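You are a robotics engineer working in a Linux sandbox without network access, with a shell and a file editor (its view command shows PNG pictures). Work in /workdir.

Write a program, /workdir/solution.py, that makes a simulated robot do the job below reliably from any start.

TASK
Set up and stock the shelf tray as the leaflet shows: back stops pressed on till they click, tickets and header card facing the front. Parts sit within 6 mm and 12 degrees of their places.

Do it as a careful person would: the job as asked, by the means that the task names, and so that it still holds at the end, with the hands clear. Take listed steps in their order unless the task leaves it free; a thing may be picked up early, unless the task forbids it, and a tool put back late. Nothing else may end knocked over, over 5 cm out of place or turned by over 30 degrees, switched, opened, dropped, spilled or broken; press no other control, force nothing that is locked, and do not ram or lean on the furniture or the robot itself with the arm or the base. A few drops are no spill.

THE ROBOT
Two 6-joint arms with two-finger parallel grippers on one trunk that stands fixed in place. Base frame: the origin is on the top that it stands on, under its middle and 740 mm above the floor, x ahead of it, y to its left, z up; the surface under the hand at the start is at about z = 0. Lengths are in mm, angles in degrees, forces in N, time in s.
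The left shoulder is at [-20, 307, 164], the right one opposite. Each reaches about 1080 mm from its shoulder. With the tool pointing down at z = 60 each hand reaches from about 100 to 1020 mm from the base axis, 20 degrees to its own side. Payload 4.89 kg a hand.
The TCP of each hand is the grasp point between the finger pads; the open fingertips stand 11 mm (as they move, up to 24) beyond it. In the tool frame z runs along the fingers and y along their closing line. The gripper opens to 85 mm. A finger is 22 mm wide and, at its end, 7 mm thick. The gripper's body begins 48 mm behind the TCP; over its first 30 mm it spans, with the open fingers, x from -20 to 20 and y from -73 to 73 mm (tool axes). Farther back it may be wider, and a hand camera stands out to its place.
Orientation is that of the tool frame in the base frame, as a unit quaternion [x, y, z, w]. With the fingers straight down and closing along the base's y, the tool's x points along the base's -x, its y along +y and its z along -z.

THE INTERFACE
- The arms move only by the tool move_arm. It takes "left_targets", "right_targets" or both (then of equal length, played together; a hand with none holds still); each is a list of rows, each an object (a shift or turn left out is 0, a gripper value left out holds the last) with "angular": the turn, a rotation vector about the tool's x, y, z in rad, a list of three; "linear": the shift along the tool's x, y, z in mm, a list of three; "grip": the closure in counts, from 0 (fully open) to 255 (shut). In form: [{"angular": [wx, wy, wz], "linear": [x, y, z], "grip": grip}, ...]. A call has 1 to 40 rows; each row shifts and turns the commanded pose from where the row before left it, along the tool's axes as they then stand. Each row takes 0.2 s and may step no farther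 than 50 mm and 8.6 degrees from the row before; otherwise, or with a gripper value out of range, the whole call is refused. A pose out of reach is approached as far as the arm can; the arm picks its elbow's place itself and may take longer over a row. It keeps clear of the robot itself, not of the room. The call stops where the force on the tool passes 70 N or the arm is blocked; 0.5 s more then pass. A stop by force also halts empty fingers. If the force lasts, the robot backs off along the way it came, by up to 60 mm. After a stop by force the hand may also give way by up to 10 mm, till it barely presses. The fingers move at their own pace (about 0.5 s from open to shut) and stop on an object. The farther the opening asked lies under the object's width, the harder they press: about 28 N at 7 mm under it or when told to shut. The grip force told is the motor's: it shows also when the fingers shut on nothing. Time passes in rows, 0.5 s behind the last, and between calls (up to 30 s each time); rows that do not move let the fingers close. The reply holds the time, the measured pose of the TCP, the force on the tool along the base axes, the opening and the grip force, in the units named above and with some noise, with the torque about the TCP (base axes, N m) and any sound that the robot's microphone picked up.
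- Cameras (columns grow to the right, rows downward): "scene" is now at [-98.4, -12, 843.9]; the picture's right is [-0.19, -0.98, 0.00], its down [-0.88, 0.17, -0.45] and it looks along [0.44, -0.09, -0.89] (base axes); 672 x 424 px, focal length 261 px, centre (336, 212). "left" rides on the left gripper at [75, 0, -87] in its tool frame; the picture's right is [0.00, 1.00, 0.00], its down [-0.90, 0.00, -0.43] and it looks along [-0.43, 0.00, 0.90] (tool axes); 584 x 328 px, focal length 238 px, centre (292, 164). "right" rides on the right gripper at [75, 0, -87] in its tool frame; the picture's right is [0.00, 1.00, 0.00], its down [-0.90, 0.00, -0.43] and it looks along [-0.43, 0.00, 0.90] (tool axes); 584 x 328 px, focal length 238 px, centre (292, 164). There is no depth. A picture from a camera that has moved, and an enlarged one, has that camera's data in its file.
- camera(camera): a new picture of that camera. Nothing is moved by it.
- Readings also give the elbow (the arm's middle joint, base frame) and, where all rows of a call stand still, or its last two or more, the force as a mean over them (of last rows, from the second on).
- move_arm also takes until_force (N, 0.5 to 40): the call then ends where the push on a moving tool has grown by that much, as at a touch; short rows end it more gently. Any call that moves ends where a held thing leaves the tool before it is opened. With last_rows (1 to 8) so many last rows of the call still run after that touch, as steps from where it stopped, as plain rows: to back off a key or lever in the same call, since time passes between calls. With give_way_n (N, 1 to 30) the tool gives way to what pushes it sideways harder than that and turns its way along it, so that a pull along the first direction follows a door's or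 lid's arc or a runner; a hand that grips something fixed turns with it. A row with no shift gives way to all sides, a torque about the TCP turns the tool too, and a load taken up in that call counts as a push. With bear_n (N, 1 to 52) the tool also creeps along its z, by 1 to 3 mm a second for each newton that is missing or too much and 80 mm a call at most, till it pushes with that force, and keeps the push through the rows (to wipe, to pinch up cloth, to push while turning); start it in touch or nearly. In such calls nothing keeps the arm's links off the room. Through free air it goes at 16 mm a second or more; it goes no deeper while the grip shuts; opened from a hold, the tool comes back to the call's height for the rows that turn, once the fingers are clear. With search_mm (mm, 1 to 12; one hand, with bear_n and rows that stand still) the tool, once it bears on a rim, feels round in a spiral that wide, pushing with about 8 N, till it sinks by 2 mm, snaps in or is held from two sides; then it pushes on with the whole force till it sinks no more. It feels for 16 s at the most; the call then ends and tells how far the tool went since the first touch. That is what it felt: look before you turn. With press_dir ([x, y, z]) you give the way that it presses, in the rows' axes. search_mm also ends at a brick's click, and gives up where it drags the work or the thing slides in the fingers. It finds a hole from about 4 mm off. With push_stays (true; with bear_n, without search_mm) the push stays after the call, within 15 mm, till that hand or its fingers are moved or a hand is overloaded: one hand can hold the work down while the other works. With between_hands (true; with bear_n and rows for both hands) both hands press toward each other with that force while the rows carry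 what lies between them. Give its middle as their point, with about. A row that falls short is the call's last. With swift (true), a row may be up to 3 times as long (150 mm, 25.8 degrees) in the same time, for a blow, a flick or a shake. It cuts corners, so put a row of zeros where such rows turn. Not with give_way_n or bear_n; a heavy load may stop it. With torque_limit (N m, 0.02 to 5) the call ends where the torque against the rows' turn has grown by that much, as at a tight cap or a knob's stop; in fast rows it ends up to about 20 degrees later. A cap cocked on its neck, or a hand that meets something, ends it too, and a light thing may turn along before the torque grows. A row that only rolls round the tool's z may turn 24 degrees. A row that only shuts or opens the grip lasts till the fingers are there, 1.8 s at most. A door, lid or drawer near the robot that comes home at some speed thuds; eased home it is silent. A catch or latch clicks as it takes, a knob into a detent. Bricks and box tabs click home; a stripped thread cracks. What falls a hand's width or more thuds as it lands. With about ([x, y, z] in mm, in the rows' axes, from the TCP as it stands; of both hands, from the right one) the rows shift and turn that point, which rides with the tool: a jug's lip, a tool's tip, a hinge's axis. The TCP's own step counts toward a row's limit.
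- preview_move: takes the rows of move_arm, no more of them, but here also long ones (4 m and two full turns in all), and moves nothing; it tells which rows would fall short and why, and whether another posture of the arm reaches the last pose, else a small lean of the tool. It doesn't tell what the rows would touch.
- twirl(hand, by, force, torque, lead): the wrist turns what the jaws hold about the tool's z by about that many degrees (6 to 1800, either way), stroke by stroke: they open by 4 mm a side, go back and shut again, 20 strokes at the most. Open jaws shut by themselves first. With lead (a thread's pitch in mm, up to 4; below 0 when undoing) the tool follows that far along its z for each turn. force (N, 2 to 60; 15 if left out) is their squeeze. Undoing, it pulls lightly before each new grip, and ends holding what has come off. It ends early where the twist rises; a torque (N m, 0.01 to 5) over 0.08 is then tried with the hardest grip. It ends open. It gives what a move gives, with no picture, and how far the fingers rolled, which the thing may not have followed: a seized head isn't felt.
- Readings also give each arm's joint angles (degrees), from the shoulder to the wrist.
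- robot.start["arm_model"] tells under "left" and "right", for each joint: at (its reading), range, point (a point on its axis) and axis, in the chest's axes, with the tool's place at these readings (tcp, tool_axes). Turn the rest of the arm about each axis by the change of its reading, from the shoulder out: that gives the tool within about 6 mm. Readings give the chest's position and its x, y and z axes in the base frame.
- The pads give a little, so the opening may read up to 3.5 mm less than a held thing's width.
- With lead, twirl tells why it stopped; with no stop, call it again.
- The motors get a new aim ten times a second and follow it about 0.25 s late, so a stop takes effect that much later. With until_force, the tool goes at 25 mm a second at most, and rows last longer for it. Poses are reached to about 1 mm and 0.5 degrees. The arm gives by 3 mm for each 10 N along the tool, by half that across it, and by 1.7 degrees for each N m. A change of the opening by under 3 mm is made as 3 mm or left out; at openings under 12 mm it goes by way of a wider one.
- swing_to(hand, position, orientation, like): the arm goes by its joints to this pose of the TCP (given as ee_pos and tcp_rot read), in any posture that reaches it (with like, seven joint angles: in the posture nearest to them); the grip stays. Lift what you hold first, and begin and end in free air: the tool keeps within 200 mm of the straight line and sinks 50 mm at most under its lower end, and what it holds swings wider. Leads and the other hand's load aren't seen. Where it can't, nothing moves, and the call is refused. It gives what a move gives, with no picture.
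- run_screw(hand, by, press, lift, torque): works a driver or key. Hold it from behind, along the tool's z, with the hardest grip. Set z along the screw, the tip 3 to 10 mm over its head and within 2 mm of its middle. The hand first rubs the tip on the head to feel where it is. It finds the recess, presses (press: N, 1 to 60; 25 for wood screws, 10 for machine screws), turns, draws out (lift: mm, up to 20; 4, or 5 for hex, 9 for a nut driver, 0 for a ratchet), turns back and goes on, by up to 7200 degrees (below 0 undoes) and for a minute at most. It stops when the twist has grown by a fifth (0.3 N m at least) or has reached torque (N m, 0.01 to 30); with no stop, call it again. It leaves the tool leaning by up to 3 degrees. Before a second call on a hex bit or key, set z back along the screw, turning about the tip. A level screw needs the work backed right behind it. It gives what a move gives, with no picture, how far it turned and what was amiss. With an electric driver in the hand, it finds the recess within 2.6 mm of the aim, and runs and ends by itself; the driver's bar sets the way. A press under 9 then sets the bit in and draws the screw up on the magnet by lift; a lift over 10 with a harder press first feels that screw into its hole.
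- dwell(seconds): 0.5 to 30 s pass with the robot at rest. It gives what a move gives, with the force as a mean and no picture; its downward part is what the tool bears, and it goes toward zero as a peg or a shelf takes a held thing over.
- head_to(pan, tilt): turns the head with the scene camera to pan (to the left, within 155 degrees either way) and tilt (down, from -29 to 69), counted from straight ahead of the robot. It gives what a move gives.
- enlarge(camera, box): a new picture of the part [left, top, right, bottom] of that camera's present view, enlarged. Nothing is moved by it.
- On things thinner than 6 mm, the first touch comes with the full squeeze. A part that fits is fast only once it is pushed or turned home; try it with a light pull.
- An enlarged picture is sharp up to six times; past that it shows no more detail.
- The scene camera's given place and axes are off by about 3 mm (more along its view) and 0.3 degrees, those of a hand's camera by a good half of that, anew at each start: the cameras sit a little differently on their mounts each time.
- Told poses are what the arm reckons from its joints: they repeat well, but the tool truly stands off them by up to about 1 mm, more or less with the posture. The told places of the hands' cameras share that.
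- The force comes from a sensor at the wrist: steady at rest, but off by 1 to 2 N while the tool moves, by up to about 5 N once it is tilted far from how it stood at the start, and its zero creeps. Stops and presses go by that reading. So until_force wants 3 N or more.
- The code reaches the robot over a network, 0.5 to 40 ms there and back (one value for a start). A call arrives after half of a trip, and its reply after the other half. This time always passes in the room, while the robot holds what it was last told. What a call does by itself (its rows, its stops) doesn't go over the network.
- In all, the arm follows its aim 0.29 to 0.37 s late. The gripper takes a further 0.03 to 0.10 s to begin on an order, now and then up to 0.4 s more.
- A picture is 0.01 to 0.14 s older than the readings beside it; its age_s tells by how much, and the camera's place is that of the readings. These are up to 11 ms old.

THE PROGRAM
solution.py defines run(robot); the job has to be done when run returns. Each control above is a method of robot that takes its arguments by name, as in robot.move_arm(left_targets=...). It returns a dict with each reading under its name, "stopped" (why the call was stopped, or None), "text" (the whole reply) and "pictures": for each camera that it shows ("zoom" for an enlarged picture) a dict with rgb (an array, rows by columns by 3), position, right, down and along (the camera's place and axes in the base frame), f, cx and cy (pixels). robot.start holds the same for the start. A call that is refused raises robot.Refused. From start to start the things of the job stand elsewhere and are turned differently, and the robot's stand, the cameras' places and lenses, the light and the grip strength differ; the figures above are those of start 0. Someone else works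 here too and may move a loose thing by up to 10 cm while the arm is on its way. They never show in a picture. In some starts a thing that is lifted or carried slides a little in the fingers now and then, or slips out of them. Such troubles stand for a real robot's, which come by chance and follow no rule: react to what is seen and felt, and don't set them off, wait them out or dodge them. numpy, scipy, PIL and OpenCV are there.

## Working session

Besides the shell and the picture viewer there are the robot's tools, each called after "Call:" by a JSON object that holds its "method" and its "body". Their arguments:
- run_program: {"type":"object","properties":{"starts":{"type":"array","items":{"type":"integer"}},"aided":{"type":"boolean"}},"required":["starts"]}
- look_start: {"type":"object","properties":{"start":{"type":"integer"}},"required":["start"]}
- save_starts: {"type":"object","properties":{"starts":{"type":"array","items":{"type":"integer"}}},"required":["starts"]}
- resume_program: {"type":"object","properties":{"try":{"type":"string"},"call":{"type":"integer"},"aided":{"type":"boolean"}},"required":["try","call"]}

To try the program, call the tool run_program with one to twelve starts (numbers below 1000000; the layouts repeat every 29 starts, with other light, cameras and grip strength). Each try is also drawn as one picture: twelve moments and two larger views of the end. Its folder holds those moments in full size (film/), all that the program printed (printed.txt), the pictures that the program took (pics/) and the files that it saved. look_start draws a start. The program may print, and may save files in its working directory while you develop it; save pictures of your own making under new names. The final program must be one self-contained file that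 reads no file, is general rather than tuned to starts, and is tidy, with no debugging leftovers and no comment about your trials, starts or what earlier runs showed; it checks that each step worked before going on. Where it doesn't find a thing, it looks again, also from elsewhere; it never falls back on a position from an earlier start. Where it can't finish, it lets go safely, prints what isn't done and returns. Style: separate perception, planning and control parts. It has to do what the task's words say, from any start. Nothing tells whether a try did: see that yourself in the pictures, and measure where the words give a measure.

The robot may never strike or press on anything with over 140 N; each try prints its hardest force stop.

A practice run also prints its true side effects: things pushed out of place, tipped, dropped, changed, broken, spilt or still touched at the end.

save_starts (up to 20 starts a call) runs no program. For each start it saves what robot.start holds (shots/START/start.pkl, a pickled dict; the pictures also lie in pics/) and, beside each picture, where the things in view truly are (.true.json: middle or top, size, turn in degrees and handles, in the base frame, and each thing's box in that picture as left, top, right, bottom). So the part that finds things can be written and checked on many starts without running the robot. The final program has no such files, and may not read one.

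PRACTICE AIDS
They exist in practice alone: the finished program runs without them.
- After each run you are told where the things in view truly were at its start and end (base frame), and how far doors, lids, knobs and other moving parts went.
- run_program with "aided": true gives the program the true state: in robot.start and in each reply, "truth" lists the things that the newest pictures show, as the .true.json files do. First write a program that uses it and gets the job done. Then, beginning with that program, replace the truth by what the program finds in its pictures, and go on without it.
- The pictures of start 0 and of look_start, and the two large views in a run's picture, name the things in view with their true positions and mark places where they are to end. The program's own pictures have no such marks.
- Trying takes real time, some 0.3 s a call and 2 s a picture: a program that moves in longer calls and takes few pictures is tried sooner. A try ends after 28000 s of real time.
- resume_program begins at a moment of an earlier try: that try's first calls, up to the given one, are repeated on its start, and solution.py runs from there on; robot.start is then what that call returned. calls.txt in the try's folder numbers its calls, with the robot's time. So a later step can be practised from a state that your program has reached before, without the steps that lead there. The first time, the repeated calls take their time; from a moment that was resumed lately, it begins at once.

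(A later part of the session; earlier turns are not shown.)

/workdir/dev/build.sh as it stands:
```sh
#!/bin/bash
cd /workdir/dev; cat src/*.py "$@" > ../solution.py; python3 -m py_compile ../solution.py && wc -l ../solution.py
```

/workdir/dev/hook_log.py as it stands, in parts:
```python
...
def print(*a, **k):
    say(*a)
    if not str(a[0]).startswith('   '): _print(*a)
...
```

```bash
cd /workdir; dev/build.sh; sed -n 1,420p solution.py
```

```text
2485 ../solution.py
"""Sets up and stocks the shelf tray as its leaflet shows.

Sections: geometry, the kit, the robot's body, perception, planning, control, the job.
Lengths are in mm, angles in degrees; a pose is a 4 x 4 matrix in the base frame.
"""
import contextlib
import functools
import itertools
from dataclasses import dataclass, field

import cv2
import numpy as np
from scipy import ndimage
from scipy.optimize import least_squares
from scipy.spatial import ConvexHull
from scipy.spatial.transform import Rotation

# =====================================================================================
# GEOMETRY
# =====================================================================================

X, Y, Z = np.eye(3)


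def unit(v):
    return v / (np.linalg.norm(v, axis=-1, keepdims=True) + 1e-12)


def frame(rotation=None, position=(0, 0, 0)):
    pose = np.eye(4)
    if rotation is not None:
        pose[:3, :3] = rotation
    pose[:3, 3] = position
    return pose


def shift(x=0.0, y=0.0, z=0.0):
    return frame(position=(x, y, z))


def turn(axis, degrees):
    return frame(cv2.Rodrigues(np.radians(degrees) * np.asarray(axis, float))[0])


def inverse(pose):
    return frame(pose[:3, :3].T, -pose[:3, :3].T @ pose[:3, 3])


def apply(pose, points):
    return np.asarray(points, float) @ pose[:3, :3].T + pose[:3, 3]


def rotation_vector(pose):
    return Rotation.from_matrix(pose[:3, :3]).as_rotvec()


def heading(pose):
    return np.degrees(np.arctan2(pose[1, 0], pose[0, 0]))


def difference(a, b):
    """Distance and angle between two poses."""
    return (np.linalg.norm(a[:3, 3] - b[:3, 3]),
            np.degrees(np.linalg.norm(rotation_vector(inverse(a) @ b))))


def nudge(step):
    """The pose for a small step: three shifts, then a rotation vector in degrees."""
    return frame(cv2.Rodrigues(np.radians(np.asarray(step[3:], float)))[0], step[:3])


def between(a, b, share):
    """The pose that lies this share of the way from a to b."""
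    spin = cv2.Rodrigues(rotation_vector(inverse(a) @ b) * share)[0]
    return frame(a[:3, :3] @ spin, a[:3, 3] + (b[:3, 3] - a[:3, 3]) * share)


DOWN = turn(Y, 180)
FLIPS = (frame(), turn(Z, 180), turn(X, 180), turn(Y, 180))     # the turns that a box doesn't show


class Boxes:
    """A set of oriented boxes, for clearances and for lines of sight."""

    def __init__(self, centres, axes, halves):
        self.centres, self.axes, self.halves = centres, axes, halves

    @classmethod
    def spanning(cls, *spans):
        """Boxes from (x0, x1, y0, y1, z0, z1) spans."""
        spans = np.array(spans, float).reshape(-1, 3, 2)
        return cls(spans.mean(2), np.tile(np.eye(3), (len(spans), 1, 1)),
                   np.abs(spans[..., 1] - spans[..., 0]) / 2)

    @classmethod
    def joined(cls, sets):
        sets = [cls.spanning(), *sets]
        return cls(*(np.concatenate([getattr(s, name) for s in sets])
                     for name in ("centres", "axes", "halves")))

    def __len__(self):
        return len(self.centres)

    def __getitem__(self, rows):
        return Boxes(self.centres[rows], self.axes[rows], self.halves[rows])

    def at(self, pose):
        return Boxes(apply(pose, self.centres), pose[:3, :3] @ self.axes, self.halves)

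    def grown(self, by):
        return Boxes(self.centres, self.axes, self.halves + by)

    def corners(self):
        signs = np.array(list(itertools.product((-1, 1), repeat=3)))
        return self.centres[:, None] + (signs * self.halves[:, None]) @ self.axes.transpose(0, 2, 1)

    def local(self, points):
        """Points in the axes of each box: (boxes, points, 3)."""
        return (points[None] - self.centres[:, None]) @ self.axes

    def distance(self, points):
        """Signed distance from each point to the nearest box."""
        out = np.abs(self.local(points)) - self.halves[:, None]
        gaps = np.linalg.norm(np.maximum(out, 0), axis=2) + np.minimum(out.max(2), 0)
        return gaps.min(0, initial=1e9)

    def hide(self, points, eye):
        """Which points cannot be seen from the eye."""
        start = self.local(points)
        ray = self.local(eye[None]) - start
        ray[np.abs(ray) < 1e-9] = 1e-9
        a, b = (-self.halves[:, None] - start) / ray, (self.halves[:, None] - start) / ray
        enter, leave = np.minimum(a, b).max(2), np.maximum(a, b).min(2)
        return ((enter < leave) & (leave > 0) & (leave < 1)).any(0)

    def clearance(self, other, limit=40.0):
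        """Smallest gap to the other boxes by separating axes; the limit if it is wider."""
        if not len(self) or not len(other):
            return limit
        out = np.maximum(np.abs(other.local(self.centres)) - other.halves[:, None], 0)
        j, i = np.nonzero(np.linalg.norm(out, axis=2) < np.linalg.norm(self.halves, axis=1) + limit)
        if not len(i):
            return limit
        a, b = self.axes[i].transpose(0, 2, 1), other.axes[j].transpose(0, 2, 1)
        crossed = np.cross(a[:, :, None], b[:, None]).reshape(-1, 9, 3)
        crossed[np.linalg.norm(crossed, axis=2) < 1e-3] = Z
        axes = np.concatenate([a, b, unit(crossed)], 1)
        gaps = (np.abs(axes @ (self.centres[i] - other.centres[j])[..., None])
                - np.abs(axes @ self.axes[i]) @ self.halves[i][..., None]
                - np.abs(axes @ other.axes[j]) @ other.halves[j][..., None])
        return min(limit, gaps.max(1).min())


def convex_edges(corners):
    """Edges of a convex body as (start, end, normal of one face, normal of the other)."""
    hull = ConvexHull(corners)
    edges = []
    for i, neighbours in enumerate(hull.neighbors):
        for j in neighbours:
            if j > i and hull.equations[i, :3] @ hull.equations[j, :3] < 0.999:
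                a, b = np.intersect1d(hull.simplices[i], hull.simplices[j])
                edges.append((hull.points[a], hull.points[b], hull.equations[i, :3], hull.equations[j, :3]))
    return edges


class Outline:
    """Points along the edges of convex bodies, with the faces that meet there."""

    def __init__(self, bodies, spacing=3.0, lines=()):
        rows = []
        edges = [edge for body in bodies for edge in convex_edges(body)] + list(lines)
        for a, b, one, other in edges:
            length = np.linalg.norm(b - a)
            count = int(np.clip(length / spacing, 3, 40))
            margin = min(1.5 / length, 0.3)
            rows += [(a + (b - a) * s, (b - a) / length, one, other)
                     for s in np.linspace(margin, 1 - margin, count)]
        self.points, self.tangents, self.one, self.other = np.array(rows).transpose(1, 0, 2)


# =====================================================================================
# THE KIT, as the leaflet draws it. A part's frame lies in its middle, with x along its
# length and z up; its front looks along -y. Other things have theirs on the underside.
# =====================================================================================

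COLOURS = ("purple", "green", "red")        # of the lanes, left to right, seen from the front
LANE = 74.1                                 # from one lane to the next
PLATE_TOP, HOLDER_TOP = 12.0, 8.0
POST = (23.8, 9.8, 7.5)                     # that a back stop is pressed on


class Shape:
    """A rigid body: boxes for clearances and sight, an outline for fitting to pictures."""

    def __init__(self, spans, bodies=None, lines=(), spacing=3.0):
        self.boxes = spans if isinstance(spans, Boxes) else Boxes.spanning(*spans)
        self.bodies = self.boxes.corners() if bodies is None else np.array(bodies, float)
        self.outline = Outline(self.bodies, spacing, lines)
        self.corners = self.bodies.reshape(-1, 3)
        self.size = np.ptp(self.corners, axis=0)


@dataclass(eq=False)
class Kind:
    name: str
    shape: Shape
    colours: tuple                          # that it comes in
    rests: tuple = (frame(),)               # ways to stay on the bare table
    has_front: bool = False
    slots: tuple = ()

    @property
    def height(self):
        return self.shape.size[2]

    @property
    def is_long(self):
        return self.shape.size[0] > 100


@dataclass(eq=False)
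class Slot:
    """A place for a part on the plate or in a holder."""
    kind: Kind
    floor: np.ndarray
    rim: float                              # how far what takes the part stands above the floor
    colour: str = None

    @property
    def seat(self):
        return self.floor @ shift(z=self.kind.height / 2)

    def takes(self, kind):
        """Whether such a part can wait here: a ticket stands in any shallow slot."""
        return kind is self.kind or kind is TICKET and self.rim < TICKET.height / 2


def centred(length, depth, height):
    return (-length / 2, length / 2, -depth / 2, depth / 2, -height / 2, height / 2)


def footed(length, depth, height):
    return (-length / 2, length / 2, -depth / 2, depth / 2, 0, height)


FLAT = (shift(z=2) @ turn(X, 90),)
STOP = Kind("back stop", Shape([(-17, 17, -10, 10, -36, -20.2), (-21.8, 21.8, -3.8, 3.8, -20, 35.8)], spacing=2),
            ("orange",), (shift(z=36), shift(z=7.8) @ turn(X, 96)))
DIVIDER = Kind("divider", Shape(
    [(-60, 60, -2, 2, -27.5, 12.5), (-52, 52, -2, 2, 12, 20), (-45, 45, -2, 2, 12, 27.5)],
    [[(s * x, y, z) for s in (-1, 1) for y in (-2, 2) for x, z in ((60, -27.5), (60, 12.5), (45, 27.5))]]),
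    ("grey",), FLAT)
FENCE = Kind("fence", Shape([centred(226, 4, 36)]), ("grey",), FLAT)
CARTON = Kind("carton", Shape([centred(58, 42, 88)]), COLOURS,
              (shift(z=44), shift(z=21) @ turn(X, 90), shift(z=29) @ turn(Y, 90)))
TICKET = Kind("ticket", Shape([centred(50, 4, 32)], spacing=2), COLOURS, FLAT, True)
HEADER = Kind("header card", Shape([centred(200, 4, 130)]), ("teal",), FLAT + (shift(z=2) @ turn(X, -90),), True)
PARTS = (STOP, DIVIDER, FENCE, CARTON, TICKET, HEADER)


def slot_walls(slot, play, wall):
    """The block round a slot."""
    length, depth = slot.kind.shape.size[:2] + 2 * (np.array(play) + wall)
    return Boxes.spanning(footed(length, depth, slot.rim)).at(slot.floor)


def plate_kind():
    """The plate. Its slots are in the order of the leaflet's steps."""
    def row(kind, y, rim, lanes=(0,), degrees=0):
        return [Slot(kind, shift(k * LANE, y, PLATE_TOP) @ turn(Z, degrees), rim, colour)
                for k, colour in zip(lanes, itertools.cycle(kind.colours))]

    slots = (row(STOP, 0.6, 8, (-1, 0, 1)) + row(DIVIDER, 8.5, 12, (-1.5, -0.5, 0.5, 1.5), 90) + row(FENCE, -62, 12)
             + row(CARTON, -33, 0, (-1, 0, 1)) + row(TICKET, -85.6, 8, (-1, 0, 1)) + row(HEADER, 84, 24))
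    boxes, lines = [Boxes.spanning(footed(270, 190, PLATE_TOP))], []
    for slot in slots:
        if slot.kind is STOP:
            boxes.append(Boxes.spanning(footed(*POST)).at(slot.floor))
        elif slot.kind is not CARTON:
            wall, mouth = (4, 4.1) if slot.kind is HEADER else (3, 3.7)
            boxes.append(slot_walls(slot, (0.5, 0.5), wall))
            half = slot.kind.shape.size[0] / 2 + 0.5
            lines += [(*apply(slot.floor, [(-half, y, slot.rim), (half, y, slot.rim)]), Z, Z) for y in (-mouth, mouth)]
    return Kind("plate", Shape(Boxes.joined(boxes), lines=lines, spacing=4.0), ("grey",), slots=slots)


def holder_kind(kind, length, depth, rim, places):
    slots = [Slot(kind, shift(x, y, HOLDER_TOP), rim) for x, y in places]
    boxes = [Boxes.spanning(footed(length, depth, HOLDER_TOP))] + [slot_walls(slot, (3, 1.2), 4.2) for slot in slots]
    return Kind(f"{kind.name} holder", Shape(Boxes.joined(boxes), spacing=4.0), ("wood",), slots=slots)


PLATE = plate_kind()
HOLDERS = (holder_kind(HEADER, 225, 60, 32, [(0, 0)]),
           holder_kind(DIVIDER, 150, 140, 12, [(0, y) for y in (-51, -17, 17, 51)]),
           holder_kind(FENCE, 250, 45, 12, [(0, 0)]),
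           holder_kind(TICKET, 230, 40, 12, [(x, 0) for x in (-75, 0, 75)]))
LEAFLET = Kind("leaflet", Shape(Boxes.spanning(centred(420, 5, 326)).at(shift(z=133) @ turn(X, -36))), ("grey",))
STOCK_BOX = Kind("stock box", Shape([footed(110, 65, 75)]), ("yellow",))


@dataclass(eq=False)
class Thing:
    kind: Kind
    colour: str
    pose: np.ndarray = field(default_factory=frame)
    carrier: "Thing" = None                 # the plate or holder that it sits in
    slot: Slot = None
    found: bool = False                     # whether its pose is known
    doubtful: bool = False                  # whether it has to be looked at before it goes into the tray
    hold: "Hold" = None                     # while it is in a hand

    @property
    def name(self):
        return f"{self.colour} {self.kind.name}" if len(self.kind.colours) > 1 else self.kind.name

    @property
    def boxes(self):
        return self.kind.shape.boxes.at(self.pose)

    @property
    def position(self):
        return self.pose[:3, 3]


@dataclass
class Spot:
    """Somewhere for a part to rest."""
    pose: np.ndarray
    carrier: Thing = None
    slot: Slot = None


def whole_kit():
    """All that belongs on the table, what is easiest to find first."""
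    kit = [Thing(kind, colour) for kind in (LEAFLET, STOCK_BOX, STOCK_BOX, PLATE, HOLDERS[0], CARTON, *HOLDERS[1:],
                                            STOP, STOP, STOP) for colour in kind.colours]
    return kit + [Thing(slot.kind, None, slot.seat, holder, slot, doubtful=slot.kind.has_front)
                  for holder in kit if holder.kind in HOLDERS for slot in holder.kind.slots]


class World:
    """What is known about the things on the table."""

    def __init__(self, table):
        self.table = table                  # its spans in x and y
        self.kit = whole_kit()
        self.plate = next(thing for thing in self.kit if thing.kind is PLATE)

    @property
    def things(self):
        return [thing for thing in self.kit if thing.found]

    @property
    def missing(self):
        return [thing for thing in self.kit if not (thing.found or thing.carrier or thing.hold)]

    @property
    def loose_parts(self):
        return [thing for thing in self.kit if thing.kind in PARTS and (thing.found or thing.hold) and not self.in_place(thing)]

    def in_place(self, part):
        """Whether a part sits in the tray as the leaflet shows."""
        if part.carrier is not self.plate or part.colour != part.slot.colour or part.doubtful:
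            return False
        offsets = [difference(seat, part.pose) for seat in self.seats(part.slot)]
        return any(distance < 4 and degrees < 7 for distance, degrees in offsets)

    def seats(self, slot):
        """The right poses for a part in a slot of the plate."""
        return [self.plate.pose @ slot.seat @ flip for flip in FLIPS[:1 if slot.kind.has_front else 2]]

    def open_slots(self, slots):
        return [slot for slot in slots if not any(part.slot is slot and self.in_place(part) for part in self.kit)]

    def riders(self, carrier):
        return [thing for thing in self.kit if thing.carrier is carrier]

    def sitting_in(self, slot):
        return next((thing for thing in self.kit if thing.slot is slot), None)

    def move(self, thing, pose):
        for rider in self.riders(thing):
            rider.pose, rider.found = pose @ inverse(thing.pose) @ rider.pose, True
        thing.pose, thing.found = pose, True

    def lose(self, thing):
        for lost in [thing] + self.riders(thing):
            lost.found = False

    def obstacles(self, *without):
        return Boxes.joined([MAST_FOOT] + [thing.boxes for thing in self.things if thing not in without])

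    def room(self):
        """The table's top, and the walls that may stand behind it and to its left."""
        (_, far), (_, left) = self.table
        return Boxes.spanning((-2000, 2000, -2000, 2000, -100, 0), (-2000, 2000, left + 35, 2000, 0, 2000),
                              (far - 8, 2000, -2000, 2000, 0, 2000))


# =====================================================================================
# THE ROBOT'S BODY. The left arm mirrors the right one; joints are the six that move.
# =====================================================================================

SIDES = ("left", "right")
MIRROR = np.diag([1.0, -1.0, 1.0, 1.0])
SHOULDER = np.array([60.0, -420.0, 164.0])
UPPER_ARM, FOREARM, WRIST_OFFSET, WRIST, HAND = 425.0, 392.0, 134.0, 100.0, 242.0
JOINT_RANGES = np.array([(-170, 170), (-95, 112), (2, 164), (-66, 273), (-170, 170), (-175, 175)])
OPEN = 85.2
CAMERA_MOUNT = frame(np.array([(0, 1, 0), (-0.9027, 0, -0.4302), (-0.4302, 0, 0.9027)]).T, (75, 0, -87.5))


def other(side):
    return SIDES[side == "left"]


def mirrored(side, pose):
    return MIRROR @ pose @ MIRROR if side == "left" else pose
```

```bash
cd /workdir; grep -n -i -E "truth|debug|trial|start [0-9]|earlier|pickle|open\(|print\(|import " solution.py; python3 -m pyflakes solution.py 2>&1 | head; awk 'length>130' solution.py | wc -l; cat dev/src/h_job.py
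```

```text
6:import contextlib
7:import functools
8:import itertools
9:from dataclasses import dataclass, field
11:import cv2
12:import numpy as np
13:from scipy import ndimage
14:from scipy.optimize import least_squares
15:from scipy.spatial import ConvexHull
16:from scipy.spatial.transform import Rotation
827:        trials = np.repeat(poses, tries, 0)
828:        trials[:, :3, :3] = Rotation.from_rotvec(np.radians(steps[:, 3:])).as_matrix() @ trials[:, :3, :3]
829:        trials[:, :3, 3] += steps[:, :3]
830:        scores = score(trials).reshape(-1, tries)
832:        poses = np.where(better[:, None, None], trials[np.arange(len(poses)) * tries + scores.argmax(1)], poses)
1287:def orient_by_print(views, world, part):
1805:        def in_the_open(posture):
1810:            return all(in_the_open(postures[i]) for i in self.random.permutation(len(postures)))
1818:                if in_the_open(way[-1]):
1853:            if not in_the_open(via):
2199:    def read_print(self, part):
2206:                votes = orient_by_print(views, self.world, part)
2218:TRIALS = sorted(itertools.product(both_signs((0, 1.8, 3.6, 5.4)), both_signs((0, 1.8, 3.6))),
2233:    def size_up(self, carry, earlier):
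2238:        seen = (part.found and refine(views, world, part, 7).support > 0.3 and self.measure(earlier + views, part, 7)
2317:        for count, offset in enumerate(TRIALS):
2345:        """From over a slot, measures where it is. A hand's load hides much, so its earlier sighting counts for more."""
2433:                self.read_print(part)
2456:                print(f"Setback: {setback}.")
2481:        print("Not in place: " + ", ".join(undone) if undone else "The tray is set up and stocked.")
python3.13: No module named pyflakes
2


# =====================================================================================
# THE JOB
# =====================================================================================

def side_view(part, degrees, back):
    """The point, height, turns and field for a look at a part in this direction, aimed so far in front of it."""
    point = part.position - apply(turn(Z, degrees), back * X)
    return point, 110 + 2 * part.position[2], [degrees], part.boxes.grown(18).corners()


class Rig:
    """The arms and cameras in the room: gets about and keeps the world up to date."""

    def __init__(self, robot):
        readings = dict(robot.start)
        self.arms = {side: Arm(robot, side, readings) for side in SIDES}
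        self.cameras = Cameras(robot, self.arms)
        self.world = None
        self.barred = []        # poses of a hand that have failed
        self.stalls = []        # places that a hand didn't get past
        self.sightings = {}     # the plate's pose as each hand sees it

    def planner(self):
        return Planner(self.world, {side: arm.posture for side, arm in self.arms.items()}, self.barred, self.stalls)

    def follow(self, arm, legs, gap=None):
        """Goes along a route. Where the arm stalls it backs off, and that place and that end are not tried again."""
        hold = arm.hold
        try:
            arm.follow(legs, gap)
        except Setback:
            if legs and arm.hold is hold:
                self.barred.append((arm.side, legs[-1][-1]))
                self.stalls.append((arm.side, arm.tool[:3, 3]))
                arm.retrace(legs, STALL_RADIUS + 30)
            raise

    def travel(self, side, tool, rests=None, gap=None):
        """Brings a hand to a pose, and first the other arm to one of the rests, or to any that leaves room."""
        arm, idle, planner = self.arms[side], self.arms[other(side)], self.planner()
        goal = Posture.reaching(side, tool)
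        rests = (rests or planner.rests_beside([goal], arm.hand) or [idle.posture]) if goal else []
        for rest in sorted(rests, key=lambda rest: abs(rest.joints[0] - idle.posture.joints[0])):
            there = np.abs(rest.joints - idle.posture.joints).max() < 3
            aside = [] if there else planner.route(idle.posture, rest, idle.hand, arm.posture, arm.hand)
            legs = None if aside is None else planner.route(arm.posture, goal, arm.hand, rest, idle.hand)
            if legs is not None:
                self.follow(idle, aside)
                self.follow(arm, legs, gap)
                return
        self.barred.append((side, tool))
        raise Setback(f"there is no way for the {side} arm")

    def look_from(self, side, point, height, turns, around=None):
        """Pictures of a point by a hand's camera, with the hand turned in these ways as far as it can be."""
        arm, planner, views = self.arms[side], self.planner(), []
        postures = filter(None, (planner.outlook(side, point, height, degrees) for degrees in turns))
        now = arm.posture.joints[5]
        for posture in sorted(postures, key=lambda posture: -posture.joints[5] * now):
            with contextlib.suppress(Setback):
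                self.travel(side, posture.tool, gap=None if arm.hold else OPEN)
                views.append(self.cameras.take(side, around))
        return views

    def look_at(self, point, height, turns, around=None):
        """The same by the nearer free hand, and by the other one if that gets less than half of the pictures."""
        views = []
        for side in sorted(SIDES, key=lambda side: (bool(self.arms[side].hold), np.linalg.norm(base_of(side) - point))):
            if 2 * len(views) < len(turns):
                views += self.look_from(side, point, height, turns, around)
        return views

    def scene_views(self):
        tiles = [Boxes.spanning((x - 220, x + 220, y - 250, y + 250, 0, 0)) for x in (150, 550) for y in (-450, 0, 450)]
        return [self.cameras.take("scene")] + [self.cameras.take("scene", tile.corners()) for tile in tiles]

    def survey(self):
        """Looks from on high without panning a shoulder, then from nearer by, and finds all things."""
        views = []
        for side, arm in self.arms.items():
            arm.move_by(80 * Z)
            for roll in sorted((-120, 0, 120), key=lambda roll: -roll * arm.posture.joints[5]):
                arm.follow([[p.tool for p in swing(arm.posture, upright(side, arm.posture.joints[0], roll))]])
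                views.append(self.cameras.take(side))
        views = self.scene_views() + views
        self.world = World(table_spans(views))
        take_stock(views, self.world)
        for side in SIDES:
            outward = 1 if side == "left" else -1
            middle = self.world.table[1].mean()
            for x, y, turns in ((430, 120, (0,)), (400, 400, (0,)), (180, 300, (180,))):
                views += self.look_from(side, (x, middle + outward * y), 400, turns)
        self.world = World(table_spans(views))
        take_stock(views, self.world)
        self.hunt(views)

    def hunt(self, views):
        """Looks from ever new places for what is missing on the table."""
        (near, _), (right, left) = self.world.table
        places = [(x, y, 0) for y in np.linspace(right + 250, left - 250, 4) for x in (near + 180, 500)]
        for place, degrees in zip(places + places, itertools.cycle((90, 270, 180))):
            if all(thing.kind is STOCK_BOX for thing in self.world.missing):
                return
            views += self.look_at(place, 300, [degrees])
            take_stock(views, self.world)

    def calibrate(self, side):
        """Learns how a hand's camera sits, from pictures of the plate with the hand turned."""
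        plate = self.world.plate
        views = self.look_from(side, plate.position, 230, (0, 180)) + self.look_from(side, plate.position, 130, (90, 270))
        result = calibrate(views, plate.pose, self.world.obstacles(plate))
        if result:
            self.cameras.lenses[side].error, self.sightings[side] = result
            self.world.move(plate, self.sightings[side])

    def measure(self, views, thing, reach):
        """Brings a thing's pose up to date; tells whether the views bear it out."""
        fit = refine(views, self.world, thing, reach)
        if fit.support > 0.3:
            self.world.move(thing, fit.pose)
        return fit.support > 0.3

    def measure_round(self, views, part, distance):
        """Measures what stands on the table round a part, and looks for what has gone from there."""
        for thing in self.world.things:
            if (thing is not part and not thing.carrier and thing.kind is not LEAFLET
                    and thing.boxes.distance(part.position[None])[0] < distance and not self.measure(views, thing, 6)):
                seen = presence(views, self.world, thing)
                if seen.share < 0 and seen.looks > 0.3:
                    self.world.lose(thing)

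    def look_round(self, point):
        """Pictures of the table round a point, from all sides."""
        area = Boxes.spanning(centred(450, 450, 0)).at(shift(*point[:2]))
        return self.look_at(point, 220, (0, 120, 240)), self.cameras.take("scene", area.corners())

    def find_again(self, thing):
        """Looks for a thing round the place where it last was, then all over the table."""
        world = self.world
        world.lose(thing)
        near, far = self.look_round(thing.position)
        if thing.kind in PARTS:
            self.measure_round(near, thing, 160)
            self.pin_down(near + [far], thing)
        take_stock(near + [far], world)
        self.hunt(near + [far])

    def pin_down(self, views, part):
        """Looks closely at the places where a lost part may be."""
        for pose in likely_poses(views, self.world, part)[:3]:
            close = self.look_at(pose[:3, 3], 170, (60, 180, 300), part.kind.shape.boxes.grown(20).at(pose).corners())
            spot, support = fit_fallen(close, self.world, part, pose)
            if support > 0.35:
                stayed = spot.slot and spot.slot is part.slot
                vars(part).update(vars(spot), found=True, doubtful=part.doubtful if stayed else part.kind in PRINTS)
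                return
        part.carrier, part.slot, part.doubtful = None, None, part.kind in PRINTS

    def read_print(self, part):
        """Looks at a part from one side after the other, till its print tells which way round it is."""
        facing, views, votes = heading(part.pose), [], 0
        for turned, back in ((90, 90), (-90, 90), (90, 0), (-90, 0), (45, 60), (-135, 60)):
            new = self.look_at(*side_view(part, facing + turned, back))
            if new and self.measure(views + new, part, 7):
                views += new
                votes = orient_by_print(views, self.world, part)
            if votes >= (2 if part.kind.has_front else 1):
                break
        if not views:
            self.find_again(part)
        elif part.carrier is self.world.plate:
            seats = (part.carrier.pose @ part.slot.seat @ flip for flip in FLIPS)
            part.pose = min(seats, key=lambda seat: difference(seat, part.pose)[1])
        part.doubtful = not views or not votes and part.kind.has_front and not part.slot


# Where a part is tried in its slot, along and across, from where that seems to be.
TRIALS = sorted(itertools.product(both_signs((0, 1.8, 3.6, 5.4)), both_signs((0, 1.8, 3.6))),
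                key=lambda offset: np.hypot(offset[0], 1.4 * offset[1]))[:21] + [(0, 0)]


class Job(Rig):
    """Carries the parts to their places, step by step."""

    def face_views(self, side, part):
        """A picture of a long upright part from one of its sides; from above, its ends don't show well."""
        for turned in (90, -90) if part.kind.is_long and part.pose[2, 2] > 0.9 else ():
            views = self.look_from(side, *side_view(part, heading(part.pose) + turned, 90))
            if views:
                return views
        return []

    def size_up(self, carry, earlier):
        """From over the part, measures it and its neighbours, and sees that the hand can still come down."""
        part, pick, world = carry.part, carry.pick, self.world
        self.measure_round([self.cameras.take(pick.side)], part, 110)
        views = [self.cameras.take(pick.side, part.boxes.grown(18).corners())]
        seen = (part.found and refine(views, world, part, 7).support > 0.3 and self.measure(earlier + views, part, 7)
                and presence(views, world, part))
        if not seen or seen.share < 0.2 and seen.looks > 0.05:
            self.retry(pick, part if part.found else part.carrier)
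            raise Setback(f"the {part.name} wasn't where it had been")
        if not self.planner().approach(pick.side, part, pick.grasp):
            raise Setback(f"there is no room for the fingers at the {part.name}")

    def retry(self, reach, thing):
        """Finds a thing again after a failure; if it was where it was thought to be, that reach is at fault."""
        before = thing.position
        self.find_again(thing)
        if np.linalg.norm(thing.position - before) < 3:
            self.barred.append((reach.side, reach.tool))

    def pick(self, carry):
        arm, part, grasp, way = self.arms[carry.pick.side], carry.part, carry.pick.grasp, carry.pick.way
        views = self.face_views(arm.side, part)
        self.travel(arm.side, along(way, 90) @ carry.pick.tool, carry.pick.rests, grasp.opening)
        self.size_up(carry, views)
        try:
            self.grip(arm, part, grasp, way)
        except Setback:
            arm.set_gap(grasp.opening)
            arm.move_by(60 * way, 8)
            self.retry(carry.pick, part)
            raise
        arm.move_by(carry.pick.lift, 8)

    def grip(self, arm, part, grasp, way):
        """Feels its way down to a part and shuts the fingers. For a low grasp, it first feels for the ground."""
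        tool = part.pose @ grasp.tool
        growth = (fingertip(grasp.width) - fingertip(grasp.opening)) * -(tool[:3, 2] @ way)
        if arm.feel(along(way, growth + 8 if grasp.low else 0) @ tool, way, 6):
            raise Setback(f"the fingers met something beside the {part.name}")
        if grasp.low:
            touched = arm.feel(along(way, -growth - 3) @ tool, way, 4, 1.5)
            arm.go(along(way, growth + 0.6) @ arm.aim if touched else tool)
        arm.take_hold(part, grasp)

    def hand_over(self, carry):
        giver, taker, part, grasp = self.arms[carry.pick.side], self.arms[carry.put.side], carry.part, carry.put.grasp
        self.travel(giver.side, carry.meeting @ inverse(giver.hold.pose))
        tool = part.pose @ grasp.tool
        self.travel(taker.side, tool @ shift(z=-120), [giver.posture], grasp.opening)
        try:
            if taker.feel(tool, -tool[:3, 2], 6):
                raise Setback(f"the fingers met something beside the {part.name}")
            taker.take_hold(part, grasp)
        except Setback:
            self.barred.append((taker.side, tool))
            taker.set_gap(grasp.opening)
            taker.go(tool @ shift(z=-120))
            raise
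        giver.let_go()
        giver.go(giver.aim @ shift(z=-120))

    def touch(self, arm, pose, above, force):
        """Lowers the held part to a pose from this far above it; tells how far short of it it ends."""
        tool = pose @ inverse(arm.hold.pose)
        height = (arm.aim - tool)[2, 3]
        if height < above + 3:
            arm.move_by((above + 4 - height) * Z, 8)
        if not arm.feel(shift(z=above) @ tool, Z, 6):
            arm.aim = arm.tool
            arm.feel(shift(z=-3 - 0.3 * force) @ tool, Z, force, 1.2)
        return (arm.tool - tool)[2, 3]

    def feel_slide(self, arm, spot, most):
        """Sets the part on its slot's rim. That tells how far it has slid in the fingers, and levels a long one."""
        force = 18 if arm.hold.part.kind.is_long else 5
        slid = self.touch(arm, spot.pose @ shift(0, -4.5, spot.slot.rim), most + 2, force)
        arm.hold.pose = arm.hold.pose @ shift(z=-max(slid, 0))

    def lower(self, arm, spot):
        """Feels the held part down onto its spot, firmly enough for a slot's lead-in to guide it."""
        part, rim = arm.hold.part, spot.slot.rim if spot.slot else 0
        near, force = (2.5 if part.kind.is_long else 4, 10) if rim else (9 if spot.carrier else 25, 5)
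        short = self.touch(arm, spot.pose, rim + 12, force)
        for count, offset in enumerate(TRIALS):
            if short < near:
                return
            if rim and (count in (0, 9) or short < rim - 4):
                self.feel_slide(arm, spot, short)
            short = self.touch(arm, spot.pose @ shift(*offset), max(rim, short) + 3, force)
        # Without a rim, a part that ends a little short wherever it is tried has slid in the fingers.
        if short >= (near if rim else max(near, 15)):
            part.doubtful = True
            arm.move_by(60 * Z, 10)
            raise Setback(f"the {part.name} didn't go into its place")

    def press(self, arm):
        """Pushes straight down on a back stop; tells whether it has clicked."""
        if not arm.clicked:
            arm.feel(shift(z=-14) @ arm.aim, Z, 36, 1.0)
            arm.play([arm.aim])
        return arm.clicked

    def press_on_top(self, arm, part):
        """The same with the shut fingertips."""
        top = shift(*apply(part.pose, part.kind.height / 2 * Z)) @ turn(Z, heading(arm.aim) + 90) @ DOWN
        self.travel(arm.side, shift(z=fingertip(0) + 25) @ top, gap=0)
        arm.feel(shift(z=fingertip(0) - 4) @ top, Z, 5, 1.5)
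        self.press(arm)
        arm.move_by(80 * Z, 15)

    def take_aim(self, carry):
        """From over a slot, measures where it is. A hand's load hides much, so its earlier sighting counts for more."""
        side, spot, carrier, world = carry.put.side, carry.spot, carry.spot.carrier, self.world
        seat, views = inverse(carrier.pose) @ spot.pose, [self.cameras.take(side)]
        fit = refine(views, world, carrier, 5)
        if fit.support < 0.3:
            self.retry(carry.put, carrier)
            raise Setback(f"the {carrier.name} wasn't where it had been")
        if carrier is world.plate and side in self.sightings:
            world.move(carrier, self.sightings[side])
            unmoved = refine(views, world, carrier, 1.5)
            if unmoved.support > fit.support - 0.08:
                fit.pose = between(carrier.pose, unmoved.pose, 0.3)
        world.move(carrier, fit.pose)
        spot.pose = carrier.pose @ seat

    def put(self, carry):
        arm, part, spot = self.arms[carry.put.side], carry.part, carry.spot
        over = shift(z=TRAVEL_HEIGHT + 2 - arm.hand.at(carry.put.tool).corners()[..., 2].min())
        self.travel(arm.side, over @ carry.put.tool, carry.put.rests)
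        if spot.carrier:
            self.take_aim(carry)
        arm.clicked = False
        self.lower(arm, spot)
        snaps = part.kind is STOP and spot.carrier
        if snaps:
            self.press(arm)
        arm.let_go()
        vars(part).update(vars(spot), found=True, doubtful=part.doubtful or part.kind.has_front)
        arm.move_by(80 * Z, 15)
        if snaps and not arm.clicked:
            self.press_on_top(arm, part)
        if snaps and not arm.clicked:
            part.carrier, part.slot, part.found = None, None, False
            raise Setback(f"the {part.name} didn't click")

    def carry_out(self, carry):
        if not carry.part.hold:
            if not self.planner().passable(carry):
                self.barred.append((carry.pick.side, carry.pick.tool))
                raise Setback(f"there is no way on with the {carry.part.name}")
            self.pick(carry)
        if carry.meeting is not None:
            self.hand_over(carry)
        self.put(carry)

    def draw_tray_clear(self):
        """Pulls the empty tray a little away from the mast, where that is needed."""
        carry = self.world.plate.found and self.planner().tray_pull()
        if not carry:
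            return
        arm = self.arms[carry.pick.side]
        with contextlib.suppress(Setback):
            self.pick(carry)
        if arm.hold:
            arm.let_go()
            carry.part.found = True
            arm.move_by(80 * Z, 15)

    def inspect(self, slots):
        """Looks at the parts in these slots with each hand, from front and back; tells whether all is well."""
        world, plate, views = self.world, self.world.plate, []
        for side, turns in zip(SIDES, ((50, 230), (130, 310))):
            own = self.look_from(side, plate.position, 200, heading(plate.pose) + np.array(turns))
            if self.measure(own, plate, 4):
                self.sightings[side] = plate.pose
            views += own
        shown = registered(views, world)
        if views and not shown:
            self.find_again(plate)
            return False
        for part in [part for part in world.riders(plate) if part.slot in slots]:
            fit = fit_seated(shown, world, part)
            if fit.count > 40 and fit.support < 0.26:
                self.find_again(part)
            elif fit.count > 40:
                part.pose = fit.pose
        return not world.open_slots(slots)

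    def prepare(self, kind):
        """Finds what is lost, calibrates what can be by now, and looks at the parts of this kind that are in doubt."""
        for thing in self.world.missing:
            if not thing.found and thing.position.any() and thing.kind is not STOCK_BOX:
                self.find_again(thing)
        for side in SIDES:
            if self.world.plate.found and not self.cameras.lenses[side].error.any() and not self.arms[side].hold:
                self.calibrate(side)
        for part in self.world.things:
            if part.kind is kind and part.doubtful and kind in PRINTS:
                self.read_print(part)
            elif part.kind is kind:
                part.doubtful = False

    def do_step(self, slots):
        """Fills the slots of one step of the leaflet; tells whether that has worked."""
        for _ in range(12 + 5 * len(slots)):
            try:
                self.prepare(slots[0].kind)
                empty = self.world.open_slots(slots)
                if not empty:
                    # A back stop's click has told that it is home.
                    if slots[0].kind is STOP or self.inspect(slots):
                        return True
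                    continue
                carry = self.world.plate.found and self.planner().next_carry(empty)
                if carry:
                    self.carry_out(carry)
                elif self.barred:
                    self.barred, self.stalls = [], []
                else:
                    break
            except Setback as setback:
                print(f"Setback: {setback}.")
        return False

    def let_go_safely(self):
        for arm in self.arms.values():
            with contextlib.suppress(Setback):
                carry = arm.hold and self.planner().set_down(arm.hold.part)
                if carry:
                    self.put(carry)
            with contextlib.suppress(Setback):
                if arm.hold:
                    arm.feel(shift(z=-arm.aim[2, 3]) @ arm.aim, Z, 5)
                    arm.let_go()
                    arm.move_by(100 * Z)

    def run(self):
        self.survey()
        with contextlib.suppress(Setback):
            self.draw_tray_clear()
        steps = [list(slots) for _, slots in itertools.groupby(PLATE.slots, lambda slot: slot.kind)]
        unsecured = [slot for slot in PLATE.slots if slot.kind in (CARTON, TICKET, HEADER)]
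        if all(self.do_step(slots) for slots in steps) and not self.inspect(unsecured):
            all(self.do_step(slots) for slots in steps if self.world.open_slots(slots))
        self.let_go_safely()
        undone = [Thing(slot.kind, slot.colour).name for slot in self.world.open_slots(PLATE.slots)]
        print("Not in place: " + ", ".join(undone) if undone else "The tray is set up and stocked.")


def run(robot):
    Job(robot).run()
```

```bash
cd /workdir/dev; sed -i 's/\bTRIALS\b/SEARCH/g' src/h_job.py; grep -n "SEARCH\b" src/*.py; grep -n "\btrials\b\|\bguesses\b" src/*.py; sed -i 's/\btrials\b/guesses/g' src/d_look.py src/e_fit.py; grep -n "\btrials\b" src/*.py; ./build.sh; cd ..; python3 -c "import solution; print('ok')"; awk 'length>130 {print FILENAME": "FNR}' dev/src/*.py
```

```text
src/h_job.py:180:SEARCH = sorted(itertools.product(both_signs((0, 1.8, 3.6, 5.4)), both_signs((0, 1.8, 3.6))),
src/h_job.py:279:        for count, offset in enumerate(SEARCH):
src/d_look.py:278:        trials = np.repeat(poses, tries, 0)
src/d_look.py:279:        trials[:, :3, :3] = Rotation.from_rotvec(np.radians(steps[:, 3:])).as_matrix() @ trials[:, :3, :3]
src/d_look.py:280:        trials[:, :3, 3] += steps[:, :3]
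src/d_look.py:281:        scores = score(trials).reshape(-1, tries)
src/d_look.py:283:        poses = np.where(better[:, None, None], trials[np.arange(len(poses)) * tries + scores.argmax(1)], poses)
2485 ../solution.py
ok
dev/src/c_body.py: 88
dev/src/f_plan.py: 374
```

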